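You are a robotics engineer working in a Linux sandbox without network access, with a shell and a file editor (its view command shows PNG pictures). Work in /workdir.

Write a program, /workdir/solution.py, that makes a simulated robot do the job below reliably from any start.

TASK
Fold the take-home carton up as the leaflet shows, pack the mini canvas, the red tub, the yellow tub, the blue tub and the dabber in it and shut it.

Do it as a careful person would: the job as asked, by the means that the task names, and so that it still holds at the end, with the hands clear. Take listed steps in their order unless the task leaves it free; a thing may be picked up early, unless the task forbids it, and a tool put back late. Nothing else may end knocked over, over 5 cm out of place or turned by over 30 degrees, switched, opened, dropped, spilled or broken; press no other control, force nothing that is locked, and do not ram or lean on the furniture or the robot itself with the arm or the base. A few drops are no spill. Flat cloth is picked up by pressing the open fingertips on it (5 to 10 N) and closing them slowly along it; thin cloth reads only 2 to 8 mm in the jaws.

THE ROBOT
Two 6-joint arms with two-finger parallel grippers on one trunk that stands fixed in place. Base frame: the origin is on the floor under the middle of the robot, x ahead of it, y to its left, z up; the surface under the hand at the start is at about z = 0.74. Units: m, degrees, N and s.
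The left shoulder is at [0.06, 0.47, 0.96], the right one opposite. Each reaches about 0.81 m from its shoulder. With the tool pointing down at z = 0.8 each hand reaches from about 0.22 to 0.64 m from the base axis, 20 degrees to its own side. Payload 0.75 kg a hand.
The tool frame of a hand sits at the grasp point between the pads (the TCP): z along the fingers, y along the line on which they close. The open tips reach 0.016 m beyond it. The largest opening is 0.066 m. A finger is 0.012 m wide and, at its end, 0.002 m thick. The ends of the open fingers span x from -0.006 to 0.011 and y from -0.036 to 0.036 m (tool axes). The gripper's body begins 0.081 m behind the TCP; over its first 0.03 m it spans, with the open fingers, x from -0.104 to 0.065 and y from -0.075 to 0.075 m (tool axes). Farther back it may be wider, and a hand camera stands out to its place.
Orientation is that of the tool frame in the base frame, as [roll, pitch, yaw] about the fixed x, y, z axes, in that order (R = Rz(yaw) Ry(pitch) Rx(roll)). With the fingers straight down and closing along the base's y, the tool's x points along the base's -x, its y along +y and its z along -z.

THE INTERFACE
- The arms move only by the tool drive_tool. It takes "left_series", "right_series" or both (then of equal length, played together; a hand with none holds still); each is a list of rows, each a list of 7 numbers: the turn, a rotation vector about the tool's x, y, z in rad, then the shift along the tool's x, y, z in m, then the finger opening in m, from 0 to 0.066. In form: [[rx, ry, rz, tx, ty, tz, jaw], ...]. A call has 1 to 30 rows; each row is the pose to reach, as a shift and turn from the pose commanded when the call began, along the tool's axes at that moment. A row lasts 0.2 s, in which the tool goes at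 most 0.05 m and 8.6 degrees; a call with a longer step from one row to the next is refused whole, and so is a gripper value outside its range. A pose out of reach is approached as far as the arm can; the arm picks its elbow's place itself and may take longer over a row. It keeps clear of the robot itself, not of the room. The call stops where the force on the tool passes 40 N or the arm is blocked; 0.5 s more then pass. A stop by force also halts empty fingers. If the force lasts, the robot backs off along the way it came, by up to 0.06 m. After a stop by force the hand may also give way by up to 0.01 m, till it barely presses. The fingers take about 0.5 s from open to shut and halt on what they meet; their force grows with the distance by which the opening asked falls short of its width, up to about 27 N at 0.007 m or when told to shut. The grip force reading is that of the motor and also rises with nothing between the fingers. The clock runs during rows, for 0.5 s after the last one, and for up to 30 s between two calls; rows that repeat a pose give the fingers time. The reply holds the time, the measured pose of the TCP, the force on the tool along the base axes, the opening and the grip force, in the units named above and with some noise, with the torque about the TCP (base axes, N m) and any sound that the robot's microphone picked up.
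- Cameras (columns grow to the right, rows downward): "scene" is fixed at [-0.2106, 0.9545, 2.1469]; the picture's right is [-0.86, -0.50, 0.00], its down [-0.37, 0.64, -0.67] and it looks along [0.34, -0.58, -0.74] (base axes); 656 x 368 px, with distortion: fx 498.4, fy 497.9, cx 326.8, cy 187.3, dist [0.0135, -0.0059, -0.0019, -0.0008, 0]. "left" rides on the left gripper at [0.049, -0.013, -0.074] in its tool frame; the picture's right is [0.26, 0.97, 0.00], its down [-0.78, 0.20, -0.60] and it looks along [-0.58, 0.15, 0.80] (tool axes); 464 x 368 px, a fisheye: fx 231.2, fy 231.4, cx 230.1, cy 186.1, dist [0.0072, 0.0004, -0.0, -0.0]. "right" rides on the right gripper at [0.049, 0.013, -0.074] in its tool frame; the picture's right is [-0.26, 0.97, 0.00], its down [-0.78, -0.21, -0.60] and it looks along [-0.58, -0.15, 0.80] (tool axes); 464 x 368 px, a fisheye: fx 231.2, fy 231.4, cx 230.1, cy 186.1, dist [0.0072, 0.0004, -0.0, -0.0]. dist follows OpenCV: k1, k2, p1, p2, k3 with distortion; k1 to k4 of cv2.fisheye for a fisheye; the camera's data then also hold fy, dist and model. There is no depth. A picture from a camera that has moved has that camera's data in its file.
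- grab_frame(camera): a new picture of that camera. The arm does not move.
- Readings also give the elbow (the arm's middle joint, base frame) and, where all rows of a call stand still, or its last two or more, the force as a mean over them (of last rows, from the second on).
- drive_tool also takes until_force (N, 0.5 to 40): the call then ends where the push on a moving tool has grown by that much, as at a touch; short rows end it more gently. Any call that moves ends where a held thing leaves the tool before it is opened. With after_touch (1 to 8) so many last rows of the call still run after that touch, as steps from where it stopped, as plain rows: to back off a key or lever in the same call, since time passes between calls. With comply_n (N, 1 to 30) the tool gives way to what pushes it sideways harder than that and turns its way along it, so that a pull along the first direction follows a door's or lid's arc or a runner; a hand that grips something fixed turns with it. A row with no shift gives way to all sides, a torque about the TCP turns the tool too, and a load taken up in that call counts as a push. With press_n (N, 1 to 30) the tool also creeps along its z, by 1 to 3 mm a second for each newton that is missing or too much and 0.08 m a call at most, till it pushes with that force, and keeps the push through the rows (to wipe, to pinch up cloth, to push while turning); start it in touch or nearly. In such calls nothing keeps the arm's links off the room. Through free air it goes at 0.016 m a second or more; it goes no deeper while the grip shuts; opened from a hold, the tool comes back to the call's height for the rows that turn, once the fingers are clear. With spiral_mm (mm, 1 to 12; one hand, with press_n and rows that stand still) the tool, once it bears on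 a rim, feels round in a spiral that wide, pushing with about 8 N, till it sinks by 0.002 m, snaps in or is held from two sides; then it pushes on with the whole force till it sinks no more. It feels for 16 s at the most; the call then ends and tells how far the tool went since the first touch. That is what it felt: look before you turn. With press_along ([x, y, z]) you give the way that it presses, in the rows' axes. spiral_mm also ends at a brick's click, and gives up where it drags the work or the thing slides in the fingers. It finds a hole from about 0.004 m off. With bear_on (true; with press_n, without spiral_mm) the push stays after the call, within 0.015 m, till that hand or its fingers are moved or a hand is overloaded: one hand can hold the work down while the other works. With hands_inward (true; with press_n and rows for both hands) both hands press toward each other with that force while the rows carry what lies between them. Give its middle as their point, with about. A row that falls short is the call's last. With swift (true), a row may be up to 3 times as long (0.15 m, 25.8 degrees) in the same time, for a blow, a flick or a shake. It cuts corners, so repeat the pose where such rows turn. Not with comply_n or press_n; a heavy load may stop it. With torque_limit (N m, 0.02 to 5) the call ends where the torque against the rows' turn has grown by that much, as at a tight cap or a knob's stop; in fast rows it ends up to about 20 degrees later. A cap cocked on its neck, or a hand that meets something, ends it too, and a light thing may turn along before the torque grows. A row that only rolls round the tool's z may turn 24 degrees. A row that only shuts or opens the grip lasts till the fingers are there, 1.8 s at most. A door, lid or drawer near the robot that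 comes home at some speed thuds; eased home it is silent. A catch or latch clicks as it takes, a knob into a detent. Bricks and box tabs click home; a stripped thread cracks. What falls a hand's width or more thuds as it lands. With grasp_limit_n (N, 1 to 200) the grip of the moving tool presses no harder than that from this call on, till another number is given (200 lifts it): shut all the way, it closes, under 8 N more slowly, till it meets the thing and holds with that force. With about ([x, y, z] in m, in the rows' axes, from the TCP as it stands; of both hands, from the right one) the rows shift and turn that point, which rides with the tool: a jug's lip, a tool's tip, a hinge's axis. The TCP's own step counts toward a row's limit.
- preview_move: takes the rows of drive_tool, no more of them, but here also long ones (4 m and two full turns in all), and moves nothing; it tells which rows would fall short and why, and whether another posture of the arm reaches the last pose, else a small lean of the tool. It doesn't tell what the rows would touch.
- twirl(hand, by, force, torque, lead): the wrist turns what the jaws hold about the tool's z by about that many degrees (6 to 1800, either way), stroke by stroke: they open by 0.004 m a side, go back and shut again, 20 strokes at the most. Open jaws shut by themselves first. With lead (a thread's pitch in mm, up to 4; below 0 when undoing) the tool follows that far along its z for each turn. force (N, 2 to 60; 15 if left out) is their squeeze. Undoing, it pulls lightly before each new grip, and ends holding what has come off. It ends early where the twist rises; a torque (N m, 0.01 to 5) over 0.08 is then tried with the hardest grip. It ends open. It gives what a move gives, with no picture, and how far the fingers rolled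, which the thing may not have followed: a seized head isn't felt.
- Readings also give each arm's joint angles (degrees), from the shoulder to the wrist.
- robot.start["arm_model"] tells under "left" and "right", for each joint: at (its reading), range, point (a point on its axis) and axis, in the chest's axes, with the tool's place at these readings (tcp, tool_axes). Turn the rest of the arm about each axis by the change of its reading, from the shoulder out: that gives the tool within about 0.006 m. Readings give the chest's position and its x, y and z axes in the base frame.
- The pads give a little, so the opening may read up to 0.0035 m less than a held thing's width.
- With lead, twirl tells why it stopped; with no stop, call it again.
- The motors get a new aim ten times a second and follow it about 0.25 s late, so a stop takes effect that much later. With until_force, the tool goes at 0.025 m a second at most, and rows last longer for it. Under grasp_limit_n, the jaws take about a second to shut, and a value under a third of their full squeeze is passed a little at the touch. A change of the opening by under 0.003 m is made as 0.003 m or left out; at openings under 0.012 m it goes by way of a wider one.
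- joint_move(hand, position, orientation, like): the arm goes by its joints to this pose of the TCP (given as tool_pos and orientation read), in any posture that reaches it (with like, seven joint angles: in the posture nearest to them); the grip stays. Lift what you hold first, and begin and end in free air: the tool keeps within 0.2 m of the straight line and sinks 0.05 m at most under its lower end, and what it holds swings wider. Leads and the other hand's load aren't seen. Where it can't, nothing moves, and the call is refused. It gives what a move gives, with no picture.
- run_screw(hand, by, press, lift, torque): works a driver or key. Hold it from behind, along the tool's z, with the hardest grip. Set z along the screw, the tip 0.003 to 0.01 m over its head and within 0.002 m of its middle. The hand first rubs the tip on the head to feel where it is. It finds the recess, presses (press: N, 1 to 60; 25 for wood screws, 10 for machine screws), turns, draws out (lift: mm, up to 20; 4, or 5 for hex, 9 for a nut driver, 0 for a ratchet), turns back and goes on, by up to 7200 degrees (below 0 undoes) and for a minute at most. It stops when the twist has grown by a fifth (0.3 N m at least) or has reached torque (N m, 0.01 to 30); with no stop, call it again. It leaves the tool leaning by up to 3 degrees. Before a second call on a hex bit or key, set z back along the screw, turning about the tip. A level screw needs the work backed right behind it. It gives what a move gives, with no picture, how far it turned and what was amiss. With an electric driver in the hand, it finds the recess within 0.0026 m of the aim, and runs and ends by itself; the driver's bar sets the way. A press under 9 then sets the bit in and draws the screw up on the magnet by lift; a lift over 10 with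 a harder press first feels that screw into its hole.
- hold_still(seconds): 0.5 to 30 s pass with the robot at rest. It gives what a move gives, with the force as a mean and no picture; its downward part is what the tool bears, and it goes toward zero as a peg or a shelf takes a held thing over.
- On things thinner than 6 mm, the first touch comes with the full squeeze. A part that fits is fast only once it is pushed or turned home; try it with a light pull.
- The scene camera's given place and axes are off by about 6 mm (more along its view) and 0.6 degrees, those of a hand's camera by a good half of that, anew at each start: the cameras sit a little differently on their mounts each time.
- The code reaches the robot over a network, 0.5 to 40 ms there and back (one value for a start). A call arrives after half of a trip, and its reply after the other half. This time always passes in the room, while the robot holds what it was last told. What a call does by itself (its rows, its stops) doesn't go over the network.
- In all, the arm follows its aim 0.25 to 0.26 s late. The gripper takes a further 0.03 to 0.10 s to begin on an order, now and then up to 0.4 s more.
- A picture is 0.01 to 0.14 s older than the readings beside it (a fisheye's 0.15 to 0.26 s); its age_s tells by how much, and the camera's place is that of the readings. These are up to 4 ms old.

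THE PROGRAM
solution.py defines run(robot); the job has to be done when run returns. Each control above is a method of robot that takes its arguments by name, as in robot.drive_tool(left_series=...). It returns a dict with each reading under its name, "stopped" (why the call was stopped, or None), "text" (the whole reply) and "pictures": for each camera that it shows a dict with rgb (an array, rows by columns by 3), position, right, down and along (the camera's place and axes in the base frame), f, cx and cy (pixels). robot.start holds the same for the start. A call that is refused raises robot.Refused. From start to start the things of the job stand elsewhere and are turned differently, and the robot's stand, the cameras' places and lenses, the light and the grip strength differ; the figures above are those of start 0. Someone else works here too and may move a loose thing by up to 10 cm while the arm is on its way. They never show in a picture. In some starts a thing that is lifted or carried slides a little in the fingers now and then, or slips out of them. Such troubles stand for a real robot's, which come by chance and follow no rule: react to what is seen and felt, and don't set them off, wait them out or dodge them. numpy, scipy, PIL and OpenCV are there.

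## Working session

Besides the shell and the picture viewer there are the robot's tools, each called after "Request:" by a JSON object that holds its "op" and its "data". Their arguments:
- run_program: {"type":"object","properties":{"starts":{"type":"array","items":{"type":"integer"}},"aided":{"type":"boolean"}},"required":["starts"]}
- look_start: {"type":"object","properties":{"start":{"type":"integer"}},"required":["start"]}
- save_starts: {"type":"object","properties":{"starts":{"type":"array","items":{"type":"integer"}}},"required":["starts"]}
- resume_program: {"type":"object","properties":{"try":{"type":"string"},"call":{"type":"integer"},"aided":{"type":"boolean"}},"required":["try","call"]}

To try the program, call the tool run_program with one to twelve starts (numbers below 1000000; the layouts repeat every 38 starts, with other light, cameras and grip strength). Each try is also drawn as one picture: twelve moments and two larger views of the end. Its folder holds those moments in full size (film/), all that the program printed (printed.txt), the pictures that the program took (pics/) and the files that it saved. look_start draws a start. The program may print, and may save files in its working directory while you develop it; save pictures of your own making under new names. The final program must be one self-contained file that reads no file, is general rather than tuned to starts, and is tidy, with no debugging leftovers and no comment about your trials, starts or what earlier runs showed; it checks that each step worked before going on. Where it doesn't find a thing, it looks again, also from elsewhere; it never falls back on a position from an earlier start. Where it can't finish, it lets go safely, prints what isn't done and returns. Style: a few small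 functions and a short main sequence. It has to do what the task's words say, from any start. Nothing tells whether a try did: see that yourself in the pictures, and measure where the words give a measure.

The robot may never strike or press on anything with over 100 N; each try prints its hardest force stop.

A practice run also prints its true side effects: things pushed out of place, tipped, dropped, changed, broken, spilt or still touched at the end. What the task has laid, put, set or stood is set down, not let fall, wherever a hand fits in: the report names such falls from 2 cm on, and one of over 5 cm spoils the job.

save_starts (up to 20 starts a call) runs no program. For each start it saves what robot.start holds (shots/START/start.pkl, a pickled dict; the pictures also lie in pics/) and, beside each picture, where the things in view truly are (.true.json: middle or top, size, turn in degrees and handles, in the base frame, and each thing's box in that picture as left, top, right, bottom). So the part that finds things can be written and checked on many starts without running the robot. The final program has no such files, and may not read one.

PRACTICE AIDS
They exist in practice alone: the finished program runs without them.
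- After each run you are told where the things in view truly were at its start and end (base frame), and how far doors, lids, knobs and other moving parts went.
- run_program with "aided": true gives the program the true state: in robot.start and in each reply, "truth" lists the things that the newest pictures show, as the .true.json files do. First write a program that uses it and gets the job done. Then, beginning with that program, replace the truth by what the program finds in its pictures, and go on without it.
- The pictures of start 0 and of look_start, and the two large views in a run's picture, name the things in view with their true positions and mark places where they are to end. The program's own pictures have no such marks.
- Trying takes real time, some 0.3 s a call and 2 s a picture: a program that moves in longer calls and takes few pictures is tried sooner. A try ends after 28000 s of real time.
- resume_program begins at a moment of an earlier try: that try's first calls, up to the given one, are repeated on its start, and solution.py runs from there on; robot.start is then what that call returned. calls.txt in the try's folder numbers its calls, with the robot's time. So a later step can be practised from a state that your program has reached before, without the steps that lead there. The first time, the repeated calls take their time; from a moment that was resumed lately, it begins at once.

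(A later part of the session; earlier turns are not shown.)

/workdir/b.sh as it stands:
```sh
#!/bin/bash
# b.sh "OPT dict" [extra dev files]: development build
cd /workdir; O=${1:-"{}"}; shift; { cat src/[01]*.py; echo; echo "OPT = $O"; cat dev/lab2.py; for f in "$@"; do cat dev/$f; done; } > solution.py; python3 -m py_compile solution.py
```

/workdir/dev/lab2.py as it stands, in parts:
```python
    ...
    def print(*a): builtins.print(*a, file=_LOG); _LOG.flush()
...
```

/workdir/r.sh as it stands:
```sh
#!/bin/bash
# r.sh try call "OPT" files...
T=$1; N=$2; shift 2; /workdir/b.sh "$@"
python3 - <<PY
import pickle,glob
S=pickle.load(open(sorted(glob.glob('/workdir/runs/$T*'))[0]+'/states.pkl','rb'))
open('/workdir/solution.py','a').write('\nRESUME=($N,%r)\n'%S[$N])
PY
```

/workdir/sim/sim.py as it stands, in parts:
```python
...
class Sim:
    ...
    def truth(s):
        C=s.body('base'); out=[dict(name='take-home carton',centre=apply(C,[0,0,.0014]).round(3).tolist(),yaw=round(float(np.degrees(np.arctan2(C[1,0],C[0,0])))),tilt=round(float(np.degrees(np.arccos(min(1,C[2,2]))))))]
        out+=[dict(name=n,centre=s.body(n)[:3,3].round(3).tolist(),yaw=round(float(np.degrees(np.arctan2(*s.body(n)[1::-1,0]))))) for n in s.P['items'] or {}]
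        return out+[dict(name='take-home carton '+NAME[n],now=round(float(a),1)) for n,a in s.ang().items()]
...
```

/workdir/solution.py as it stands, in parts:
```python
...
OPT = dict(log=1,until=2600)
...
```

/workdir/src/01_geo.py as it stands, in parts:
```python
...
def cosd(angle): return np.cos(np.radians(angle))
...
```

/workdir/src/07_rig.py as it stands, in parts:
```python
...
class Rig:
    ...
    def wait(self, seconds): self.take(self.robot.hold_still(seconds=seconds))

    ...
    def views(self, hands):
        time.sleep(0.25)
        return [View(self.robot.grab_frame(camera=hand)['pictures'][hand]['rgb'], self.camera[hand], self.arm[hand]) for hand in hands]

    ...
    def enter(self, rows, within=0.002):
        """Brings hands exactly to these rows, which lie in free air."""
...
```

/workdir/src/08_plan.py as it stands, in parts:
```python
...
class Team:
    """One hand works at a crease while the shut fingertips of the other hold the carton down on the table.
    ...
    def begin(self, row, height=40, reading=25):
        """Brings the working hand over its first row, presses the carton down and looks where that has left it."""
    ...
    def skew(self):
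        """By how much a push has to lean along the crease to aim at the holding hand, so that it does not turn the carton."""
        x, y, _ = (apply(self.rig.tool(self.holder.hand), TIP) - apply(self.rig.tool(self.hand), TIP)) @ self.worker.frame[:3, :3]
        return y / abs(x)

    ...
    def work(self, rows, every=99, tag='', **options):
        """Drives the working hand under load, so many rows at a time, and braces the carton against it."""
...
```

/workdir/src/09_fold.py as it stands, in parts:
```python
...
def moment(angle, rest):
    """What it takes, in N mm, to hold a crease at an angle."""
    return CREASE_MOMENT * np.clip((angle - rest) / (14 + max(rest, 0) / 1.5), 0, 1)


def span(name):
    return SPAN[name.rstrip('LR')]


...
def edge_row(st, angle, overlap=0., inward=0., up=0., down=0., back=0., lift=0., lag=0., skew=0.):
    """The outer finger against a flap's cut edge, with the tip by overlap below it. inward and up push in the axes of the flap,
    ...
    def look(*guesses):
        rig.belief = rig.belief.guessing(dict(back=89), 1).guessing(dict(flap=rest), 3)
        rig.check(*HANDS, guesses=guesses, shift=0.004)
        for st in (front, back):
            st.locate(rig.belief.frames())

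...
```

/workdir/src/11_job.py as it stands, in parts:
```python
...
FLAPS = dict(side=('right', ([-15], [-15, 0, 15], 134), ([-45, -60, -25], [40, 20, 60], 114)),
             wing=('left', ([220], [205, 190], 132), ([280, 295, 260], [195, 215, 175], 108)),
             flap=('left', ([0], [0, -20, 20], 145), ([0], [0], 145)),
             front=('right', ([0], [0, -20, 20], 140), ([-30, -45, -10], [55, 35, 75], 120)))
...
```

```bash
cd /workdir && cat > dev/t_lift.py <<'E'

def main(g):
    name = OPT.get('name', 'wingL'); hand, (alongs, *hold), _ = FLAPS[name.rstrip('LR')]
    g.doing = 'lift'; g.tried = collections.Counter()
    team = Team(g, hand, name, lambda st: [edge_row(st, angle, angle / 8, 6 * cosd(angle)) for angle in (0, 45, 98)], alongs, (name, *hold), tilts=(-7,), leans=(0,), cost=0.6)
    st = team.worker
    team.begin(edge_row(st, 0, back=5, lift=5), reading=28)
    def now(): return g.truth[name]['now']
    for v in OPT['vs']:
        st.tilt = v.get('tilt', -7); st.lean = v.get('lean', 0); strength = v.get('s', 1); down = v.get('down', 3.5)
        st.enter(edge_row(st, 0, back=8, lift=7)); st.look(shift=0.004); r0 = now()
        length = span(name); start = 0
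        def at(angle, inward=1., up=0., **place):
            inward *= strength * np.interp(angle, [8, 25, 45, 70, 90], [11, 11, 10, 9, 9]) * (48 / length) ** 0.5
            return edge_row(st, angle, 0, inward, up + moment(angle, start) / length, skew=team.skew(), **place)
        st.enter(at(start, 0, back=5, lift=4))
        team.work([at(start, 0, down=share * down, back=back) for share, back in ((0.5, 4), (1, 3))])
        team.work([at(start, inward, down=down, back=back) for inward, back in ((0, -1), (0.7, 0), (1, 0), (1, 0))], tag='edge')
        team.work([at(start, down=share * down) for share in (0.65, 0.3, 0)] + [at(more) for more in (0.3, 0.6, 1, 1.4, 1.9, 2.5, 3.3, 4.5, 6, 8, 11, 14, 17)], tag='up')
        got = [now()]
        for angle in v.get('on', (20, 23, 26, 30, 35)):
            team.work([at(angle)] * 2, tag=f'on {angle}'); got.append(now())
            if now() < 3: break
        if v.get('wait'): g.wait(v['wait']); g.views([hand]); got.append(now())
        team.work([edge_row(st, 30, 0, 5), edge_row(st, 22, back=5), edge_row(st, 18, back=16)] if now() < 3 else [at(8), at(3, .5), at(3, 0, back=6)])
        st.enter(edge_row(st, 0, back=8, lift=7)); g.views([hand])
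        builtins.print(v, 'side', st.side, 'from', r0, got, 'rest', now())
        if now() > OPT.get('stop', 0.9): break
    raise KeyboardInterrupt
E
./r.sh 064_start170 441 "dict(log=1,vs=[{},dict(on=(),wait=12),dict(tilt=0),dict(s=.7),dict(down=9),dict(tilt=-14),dict(s=1.5)])" t_lift.py
```

```text
(no output)
```

Request:
{"op": "resume_program", "data": {"try": "064_start170", "call": 441, "aided": true}}

```text
start 170: the program ran to its end; ended at 658 s after 36 calls; force stops 0; side effects: th box lid is still touched; picture: runs/065_start170/film.png
truly, at the start (base frame, m): take-home carton middle [0.378, -0.072, 0.741], turned 6.0 degrees; mini canvas middle [0.502, -0.435, 0.754], turned -124.0 degrees; take-home carton inside top [0.378, -0.07, 0.743], turned 6.0 degrees; red tub middle [0.416, 0.445, 0.756], turned -112.0 degrees; yellow tub middle [0.483, 0.418, 0.756], turned -72.0 degrees; blue tub middle [0.549, 0.391, 0.756], turned -32.0 degrees; dabber middle [0.41, -0.366, 0.754], turned -34.0 degrees; take-home carton left side middle [0.263, -0.084, 0.741], turned to -0.0 degrees (shut 90.0, open 0.0); take-home carton front wall middle [0.391, -0.192, 0.741], turned to -0.0 degrees (shut 90.0, open 0.0); take-home carton left front ear middle [0.276, -0.206, 0.741], turned to -0.0 degrees (shut 90.0, open 0.0); take-home carton wall top middle [0.394, -0.219, 0.741], turned to -0.0 degrees (shut 90.0, open 0.0); take-home carton inner wall middle [0.397, -0.246, 0.741], turned to 0.0 degrees (shut 90.0, open 0.0); take-home carton back wall middle [0.366, 0.048, 0.741], turned to -0.0 degrees (shut 90.0, open 0.0); take-home carton left back ear middle [0.251, 0.036, 0.741], turned to 0.0 degrees (shut 90.0, open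 0.0); take-home carton right side middle [0.493, -0.06, 0.741], turned to 0.0 degrees (shut 90.0, open 0.0); take-home carton lid flap middle [0.342, 0.274, 0.741], turned to 0.0 degrees (shut 90.0, open 0.0)
truly, at the end (base frame, m): take-home carton middle [0.387, -0.154, 0.742], turned -11.0 degrees; mini canvas middle [0.502, -0.435, 0.754], turned -124.0 degrees; take-home carton inside top [0.387, -0.153, 0.743], turned -11.0 degrees; red tub middle [0.416, 0.445, 0.756], turned -112.0 degrees; yellow tub middle [0.483, 0.418, 0.756], turned -72.0 degrees; blue tub middle [0.549, 0.391, 0.756], turned -32.0 degrees; dabber middle [0.41, -0.366, 0.754], turned -34.0 degrees; take-home carton left lid wing middle [0.328, 0.101, 0.742], turned to 1.4 degrees (shut 90.0, open 0.0); take-home carton lid middle [0.431, 0.078, 0.741], turned to 0.1 degrees (shut 90.0, open 0.0); take-home carton right lid wing middle [0.515, 0.065, 0.76], turned to 96.4 degrees (shut 90.0, open 0.0); take-home carton back wall middle [0.41, -0.036, 0.741], turned to -0.1 degrees (shut 90.0, open 0.0); take-home carton left back ear middle [0.34, -0.054, 0.766], turned to 97.0 degrees (shut 90.0, open 0.0); take-home carton lid flap middle [0.451, 0.187, 0.742], turned to 0.4 degrees (shut 90.0, open 0.0); take-home carton right side middle [0.478, -0.171, 0.766], turned to 88.7 degrees (shut 90.0, open 0.0); take-home carton left side middle [0.297, -0.137, 0.766], turned to 89.2 degrees (shut 90.0, open 0.0); take-home carton inner wall middle [0.371, -0.242, 0.767], turned to 99.6 degrees (shut 90.0, open 0.0)
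truly, parts that move: take-home carton left side turns from 90 (shut) to 0 (open) degrees: -0 at the start, -0 to 140.4 on the way, 89.2 at the end; take-home carton front wall turns from 90 (shut) to 0 (open) degrees: -0 at the start, -0 to 92.1 on the way, 89.5 at the end; take-home carton left front ear turns from 90 (shut) to 0 (open) degrees: -0 at the start, -12.3 to 137.3 on the way, 89.6 at the end; take-home carton wall top turns from 90 (shut) to 0 (open) degrees: -0 at the start, -0 to 99.1 on the way, 79.4 at the end; take-home carton inner wall turns from 90 (shut) to 0 (open) degrees: 0 at the start, 0 to 109.1 on the way, 99.6 at the end; take-home carton back wall turns from 90 (shut) to 0 (open) degrees: -0 at the start, -1.1 to -0 on the way, -0.1 at the end; take-home carton left back ear turns from 90 (shut) to 0 (open) degrees: 0 at the start, -12.3 to 172 on the way, 97 at the end; take-home carton right side turns from 90 (shut) to 0 (open) degrees: 0 at the start, 0 to 137.6 on the way, 88.7 at the end
{} side 1 from 0.0 [8.6, 10.6, 13.1, 14.2, 16.0, 0.6] rest 0.6
{'on': (), 'wait': 12} side 1 from 0.6 [9.0, 14.1] rest 1.4
```

```bash
cd /workdir && ./r.sh 064_start170 441 "dict(log=1,stop=3,vs=[dict(tilt=-15),dict(tilt=-15)])" t_lift.py
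```

```text
(no output)
```

Request:
{"op": "resume_program", "data": {"try": "064_start170", "call": 441, "aided": true}}

```text
start 170: the program ran to its end; ended at 647 s after 37 calls; force stops 0; side effects: th box lid is still touched; picture: runs/066_start170/film.png
truly, at the start (base frame, m): take-home carton middle [0.378, -0.072, 0.741], turned 6.0 degrees; mini canvas middle [0.502, -0.435, 0.754], turned -124.0 degrees; take-home carton inside top [0.378, -0.07, 0.743], turned 6.0 degrees; red tub middle [0.416, 0.445, 0.756], turned -112.0 degrees; yellow tub middle [0.483, 0.418, 0.756], turned -72.0 degrees; blue tub middle [0.549, 0.391, 0.756], turned -32.0 degrees; dabber middle [0.41, -0.366, 0.754], turned -34.0 degrees; take-home carton left side middle [0.263, -0.084, 0.741], turned to -0.0 degrees (shut 90.0, open 0.0); take-home carton front wall middle [0.391, -0.192, 0.741], turned to -0.0 degrees (shut 90.0, open 0.0); take-home carton left front ear middle [0.276, -0.206, 0.741], turned to -0.0 degrees (shut 90.0, open 0.0); take-home carton wall top middle [0.394, -0.219, 0.741], turned to -0.0 degrees (shut 90.0, open 0.0); take-home carton inner wall middle [0.397, -0.246, 0.741], turned to 0.0 degrees (shut 90.0, open 0.0); take-home carton back wall middle [0.366, 0.048, 0.741], turned to -0.0 degrees (shut 90.0, open 0.0); take-home carton left back ear middle [0.251, 0.036, 0.741], turned to 0.0 degrees (shut 90.0, open 0.0); take-home carton right side middle [0.493, -0.06, 0.741], turned to 0.0 degrees (shut 90.0, open 0.0); take-home carton lid flap middle [0.342, 0.274, 0.741], turned to 0.0 degrees (shut 90.0, open 0.0)
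truly, at the end (base frame, m): take-home carton middle [0.384, -0.155, 0.742], turned -11.0 degrees; mini canvas middle [0.502, -0.435, 0.754], turned -124.0 degrees; take-home carton inside top [0.384, -0.153, 0.743], turned -11.0 degrees; red tub middle [0.416, 0.445, 0.756], turned -112.0 degrees; yellow tub middle [0.483, 0.418, 0.756], turned -72.0 degrees; blue tub middle [0.549, 0.391, 0.756], turned -32.0 degrees; dabber middle [0.41, -0.366, 0.754], turned -34.0 degrees; take-home carton left lid wing middle [0.325, 0.1, 0.741], turned to 0.0 degrees (shut 90.0, open 0.0); take-home carton lid middle [0.428, 0.077, 0.741], turned to 0.1 degrees (shut 90.0, open 0.0); take-home carton right lid wing middle [0.512, 0.064, 0.76], turned to 96.4 degrees (shut 90.0, open 0.0); take-home carton back wall middle [0.406, -0.036, 0.741], turned to -0.1 degrees (shut 90.0, open 0.0); take-home carton left back ear middle [0.337, -0.055, 0.766], turned to 97.0 degrees (shut 90.0, open 0.0); take-home carton lid flap middle [0.449, 0.186, 0.742], turned to 0.4 degrees (shut 90.0, open 0.0); take-home carton right side middle [0.474, -0.172, 0.766], turned to 88.7 degrees (shut 90.0, open 0.0); take-home carton left side middle [0.294, -0.138, 0.766], turned to 89.2 degrees (shut 90.0, open 0.0); take-home carton inner wall middle [0.367, -0.243, 0.767], turned to 99.6 degrees (shut 90.0, open 0.0)
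truly, parts that move: take-home carton left side turns from 90 (shut) to 0 (open) degrees: -0 at the start, -0 to 89.2 on the way, 89.2 at the end; take-home carton front wall turns from 90 (shut) to 0 (open) degrees: -0 at the start, -0 to -0 on the way, -0 at the end; take-home carton left front ear turns from 90 (shut) to 0 (open) degrees: -0 at the start, -0 to -0 on the way, -0 at the end; take-home carton wall top turns from 90 (shut) to 0 (open) degrees: -0 at the start, -0 to -0 on the way, -0 at the end; take-home carton inner wall turns from 90 (shut) to 0 (open) degrees: 0 at the start, 0 to 99.6 on the way, 99.6 at the end; take-home carton back wall turns from 90 (shut) to 0 (open) degrees: -0 at the start, -0.1 to -0 on the way, -0.1 at the end; take-home carton left back ear turns from 90 (shut) to 0 (open) degrees: 0 at the start, 0 to 97 on the way, 97 at the end; take-home carton right side turns from 90 (shut) to 0 (open) degrees: 0 at the start, 0 to 88.7 on the way, 88.7 at the end
{'tilt': -15} side 1 from 0.0 [8.6, 10.7, 0.0] rest 0.0
{'tilt': -15} side 1 from 0.0 [8.6, 10.7, 12.7, 13.2, 0.0] rest 0.0
```

```bash
cd /workdir && ./r.sh 064_start170 441 "dict(log=1,stop=3,vs=[dict(tilt=1),dict(tilt=1)])" t_lift.py
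```

```text
(no output)
```

Request:
{"op": "resume_program", "data": {"try": "064_start170", "call": 441, "aided": true}}

```text
start 170: the program ran to its end; ended at 645 s after 34 calls; force stops 0; side effects: th box lid is still touched; picture: runs/067_start170/film.png
truly, at the start (base frame, m): take-home carton middle [0.378, -0.072, 0.741], turned 6.0 degrees; mini canvas middle [0.502, -0.435, 0.754], turned -124.0 degrees; take-home carton inside top [0.378, -0.07, 0.743], turned 6.0 degrees; red tub middle [0.416, 0.445, 0.756], turned -112.0 degrees; yellow tub middle [0.483, 0.418, 0.756], turned -72.0 degrees; blue tub middle [0.549, 0.391, 0.756], turned -32.0 degrees; dabber middle [0.41, -0.366, 0.754], turned -34.0 degrees; take-home carton left side middle [0.263, -0.084, 0.741], turned to -0.0 degrees (shut 90.0, open 0.0); take-home carton front wall middle [0.391, -0.192, 0.741], turned to -0.0 degrees (shut 90.0, open 0.0); take-home carton left front ear middle [0.276, -0.206, 0.741], turned to -0.0 degrees (shut 90.0, open 0.0); take-home carton wall top middle [0.394, -0.219, 0.741], turned to -0.0 degrees (shut 90.0, open 0.0); take-home carton inner wall middle [0.397, -0.246, 0.741], turned to 0.0 degrees (shut 90.0, open 0.0); take-home carton back wall middle [0.366, 0.048, 0.741], turned to -0.0 degrees (shut 90.0, open 0.0); take-home carton left back ear middle [0.251, 0.036, 0.741], turned to 0.0 degrees (shut 90.0, open 0.0); take-home carton right side middle [0.493, -0.06, 0.741], turned to 0.0 degrees (shut 90.0, open 0.0); take-home carton lid flap middle [0.342, 0.274, 0.741], turned to 0.0 degrees (shut 90.0, open 0.0)
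truly, at the end (base frame, m): take-home carton middle [0.383, -0.154, 0.742], turned -11.0 degrees; mini canvas middle [0.502, -0.435, 0.754], turned -124.0 degrees; red tub middle [0.416, 0.445, 0.756], turned -112.0 degrees; yellow tub middle [0.483, 0.418, 0.756], turned -72.0 degrees; blue tub middle [0.549, 0.391, 0.756], turned -32.0 degrees; dabber middle [0.41, -0.366, 0.754], turned -34.0 degrees; take-home carton left lid wing middle [0.323, 0.101, 0.742], turned to 0.0 degrees (shut 90.0, open 0.0); take-home carton lid middle [0.427, 0.079, 0.741], turned to 0.1 degrees (shut 90.0, open 0.0); take-home carton right lid wing middle [0.511, 0.066, 0.76], turned to 96.4 degrees (shut 90.0, open 0.0); take-home carton back wall middle [0.405, -0.035, 0.741], turned to -0.1 degrees (shut 90.0, open 0.0); take-home carton left back ear middle [0.336, -0.053, 0.766], turned to 97.0 degrees (shut 90.0, open 0.0); take-home carton lid flap middle [0.448, 0.188, 0.742], turned to 0.4 degrees (shut 90.0, open 0.0); take-home carton right side middle [0.473, -0.171, 0.766], turned to 88.7 degrees (shut 90.0, open 0.0); take-home carton left side middle [0.293, -0.136, 0.766], turned to 89.2 degrees (shut 90.0, open 0.0); take-home carton inner wall middle [0.366, -0.242, 0.767], turned to 99.6 degrees (shut 90.0, open 0.0); take-home carton wall top middle [0.365, -0.245, 0.79], turned to 79.4 degrees (shut 90.0, open 0.0)
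truly, parts that move: take-home carton left side turns from 90 (shut) to 0 (open) degrees: -0 at the start, -0 to 89.2 on the way, 89.2 at the end; take-home carton front wall turns from 90 (shut) to 0 (open) degrees: -0 at the start, -0 to -0 on the way, -0 at the end; take-home carton left front ear turns from 90 (shut) to 0 (open) degrees: -0 at the start, -0 to -0 on the way, -0 at the end; take-home carton wall top turns from 90 (shut) to 0 (open) degrees: -0 at the start, -0 to 79.4 on the way, 79.4 at the end; take-home carton inner wall turns from 90 (shut) to 0 (open) degrees: 0 at the start, 0 to 99.6 on the way, 99.6 at the end; take-home carton back wall turns from 90 (shut) to 0 (open) degrees: -0 at the start, -0.1 to -0 on the way, -0.1 at the end; take-home carton left back ear turns from 90 (shut) to 0 (open) degrees: 0 at the start, 0 to 97 on the way, 97 at the end; take-home carton right side turns from 90 (shut) to 0 (open) degrees: 0 at the start, 0 to 88.7 on the way, 88.7 at the end
{'tilt': 1} side 1 from 0.0 [0.0, 0.0] rest 0.0
{'tilt': 1} side 1 from 0.0 [0.0, 0.0] rest 0.0
```

```bash
cd /workdir && ./r.sh 064_start170 441 "dict(log=1,stop=6,vs=[dict(on=(20,23),wait=10),{}])" t_lift.py
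```

```text
(no output)
```

Request:
{"op": "resume_program", "data": {"try": "064_start170", "call": 441, "aided": true}}

```text
start 170: the program ran to its end; ended at 657 s after 37 calls; force stops 0; side effects: th box lid is still touched; picture: runs/068_start170/film.png
truly, at the start (base frame, m): take-home carton middle [0.378, -0.072, 0.741], turned 6.0 degrees; mini canvas middle [0.502, -0.435, 0.754], turned -124.0 degrees; take-home carton inside top [0.378, -0.07, 0.743], turned 6.0 degrees; red tub middle [0.416, 0.445, 0.756], turned -112.0 degrees; yellow tub middle [0.483, 0.418, 0.756], turned -72.0 degrees; blue tub middle [0.549, 0.391, 0.756], turned -32.0 degrees; dabber middle [0.41, -0.366, 0.754], turned -34.0 degrees; take-home carton left side middle [0.263, -0.084, 0.741], turned to -0.0 degrees (shut 90.0, open 0.0); take-home carton front wall middle [0.391, -0.192, 0.741], turned to -0.0 degrees (shut 90.0, open 0.0); take-home carton left front ear middle [0.276, -0.206, 0.741], turned to -0.0 degrees (shut 90.0, open 0.0); take-home carton wall top middle [0.394, -0.219, 0.741], turned to -0.0 degrees (shut 90.0, open 0.0); take-home carton inner wall middle [0.397, -0.246, 0.741], turned to 0.0 degrees (shut 90.0, open 0.0); take-home carton back wall middle [0.366, 0.048, 0.741], turned to -0.0 degrees (shut 90.0, open 0.0); take-home carton left back ear middle [0.251, 0.036, 0.741], turned to 0.0 degrees (shut 90.0, open 0.0); take-home carton right side middle [0.493, -0.06, 0.741], turned to 0.0 degrees (shut 90.0, open 0.0); take-home carton lid flap middle [0.342, 0.274, 0.741], turned to 0.0 degrees (shut 90.0, open 0.0)
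truly, at the end (base frame, m): take-home carton middle [0.386, -0.153, 0.742], turned -11.0 degrees; mini canvas middle [0.502, -0.435, 0.754], turned -124.0 degrees; take-home carton inside top [0.386, -0.152, 0.743], turned -11.0 degrees; red tub middle [0.416, 0.445, 0.756], turned -112.0 degrees; yellow tub middle [0.483, 0.418, 0.756], turned -72.0 degrees; blue tub middle [0.549, 0.391, 0.756], turned -32.0 degrees; dabber middle [0.41, -0.366, 0.754], turned -34.0 degrees; take-home carton left lid wing middle [0.327, 0.102, 0.742], turned to 0.1 degrees (shut 90.0, open 0.0); take-home carton lid middle [0.43, 0.079, 0.741], turned to 0.1 degrees (shut 90.0, open 0.0); take-home carton right lid wing middle [0.514, 0.066, 0.76], turned to 96.4 degrees (shut 90.0, open 0.0); take-home carton back wall middle [0.408, -0.035, 0.741], turned to -0.1 degrees (shut 90.0, open 0.0); take-home carton left back ear middle [0.339, -0.053, 0.766], turned to 97.0 degrees (shut 90.0, open 0.0); take-home carton lid flap middle [0.451, 0.188, 0.742], turned to 0.4 degrees (shut 90.0, open 0.0); take-home carton right side middle [0.476, -0.171, 0.766], turned to 88.7 degrees (shut 90.0, open 0.0); take-home carton left side middle [0.296, -0.136, 0.766], turned to 89.2 degrees (shut 90.0, open 0.0); take-home carton inner wall middle [0.369, -0.241, 0.767], turned to 99.6 degrees (shut 90.0, open 0.0)
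truly, parts that move: take-home carton left side turns from 90 (shut) to 0 (open) degrees: -0 at the start, -0 to 89.2 on the way, 89.2 at the end; take-home carton front wall turns from 90 (shut) to 0 (open) degrees: -0 at the start, -0 to -0 on the way, -0 at the end; take-home carton left front ear turns from 90 (shut) to 0 (open) degrees: -0 at the start, -0 to -0 on the way, -0 at the end; take-home carton wall top turns from 90 (shut) to 0 (open) degrees: -0 at the start, -0 to -0 on the way, -0 at the end; take-home carton inner wall turns from 90 (shut) to 0 (open) degrees: 0 at the start, 0 to 99.6 on the way, 99.6 at the end; take-home carton back wall turns from 90 (shut) to 0 (open) degrees: -0 at the start, -0.1 to -0 on the way, -0.1 at the end; take-home carton left back ear turns from 90 (shut) to 0 (open) degrees: 0 at the start, 0 to 97 on the way, 97 at the end; take-home carton right side turns from 90 (shut) to 0 (open) degrees: 0 at the start, 0 to 88.7 on the way, 88.7 at the end
{'on': (20, 23), 'wait': 10} side 1 from 0.0 [8.3, 10.4, 13.0, 0.0] rest 0.0
{} side 1 from 0.0 [7.5, 10.5, 12.1, 13.5, 14.5, 0.1] rest 0.1
```

```bash
cd /workdir; ls; cat final.py; wc -l src/*; diff -r src old/src_064 && echo same
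```

```text
__pycache__
b.sh
dev
f.sh
final.py
g.sh
old
pics
r.sh
runs
scratch
seg.sh
shots
sim
solution.py
src
start0
"""Builds the final solution.py from src, without the development lines."""
import glob, re, sys
text = ''.join(open(f).read() for f in sorted(glob.glob('/workdir/src/[01]*.py')))
text = ''.join(l for l in text.splitlines(True) if not l.rstrip().endswith('#dev'))
text = re.sub(r""", tag=(f?'[^']*'|name)""", '', text)
text = re.sub(r'\n{4,}', '\n\n\n', text).rstrip() + '\n'
assert not re.search(r'\btag\b|#dev|truth|\.state\(|\bmark\(|debug', text), re.findall(r'.*(?:\btag\b|#dev|truth|\.state\(|\bmark\(|debug).*', text)
open(sys.argv[1] if len(sys.argv) > 1 else '/workdir/solution.py', 'w').write(text)
compile(text, 'solution.py', 'exec'); print(len(text.splitlines()), 'lines', len(text), 'chars')
    70 src/01_geo.py
    64 src/02_kin.py
    91 src/03_model.py
    92 src/04_view.py
   164 src/05_track.py
    92 src/06_find.py
   279 src/07_rig.py
   184 src/08_plan.py
   498 src/09_fold.py
   165 src/10_pack.py
   211 src/11_job.py
  1910 total
same
```

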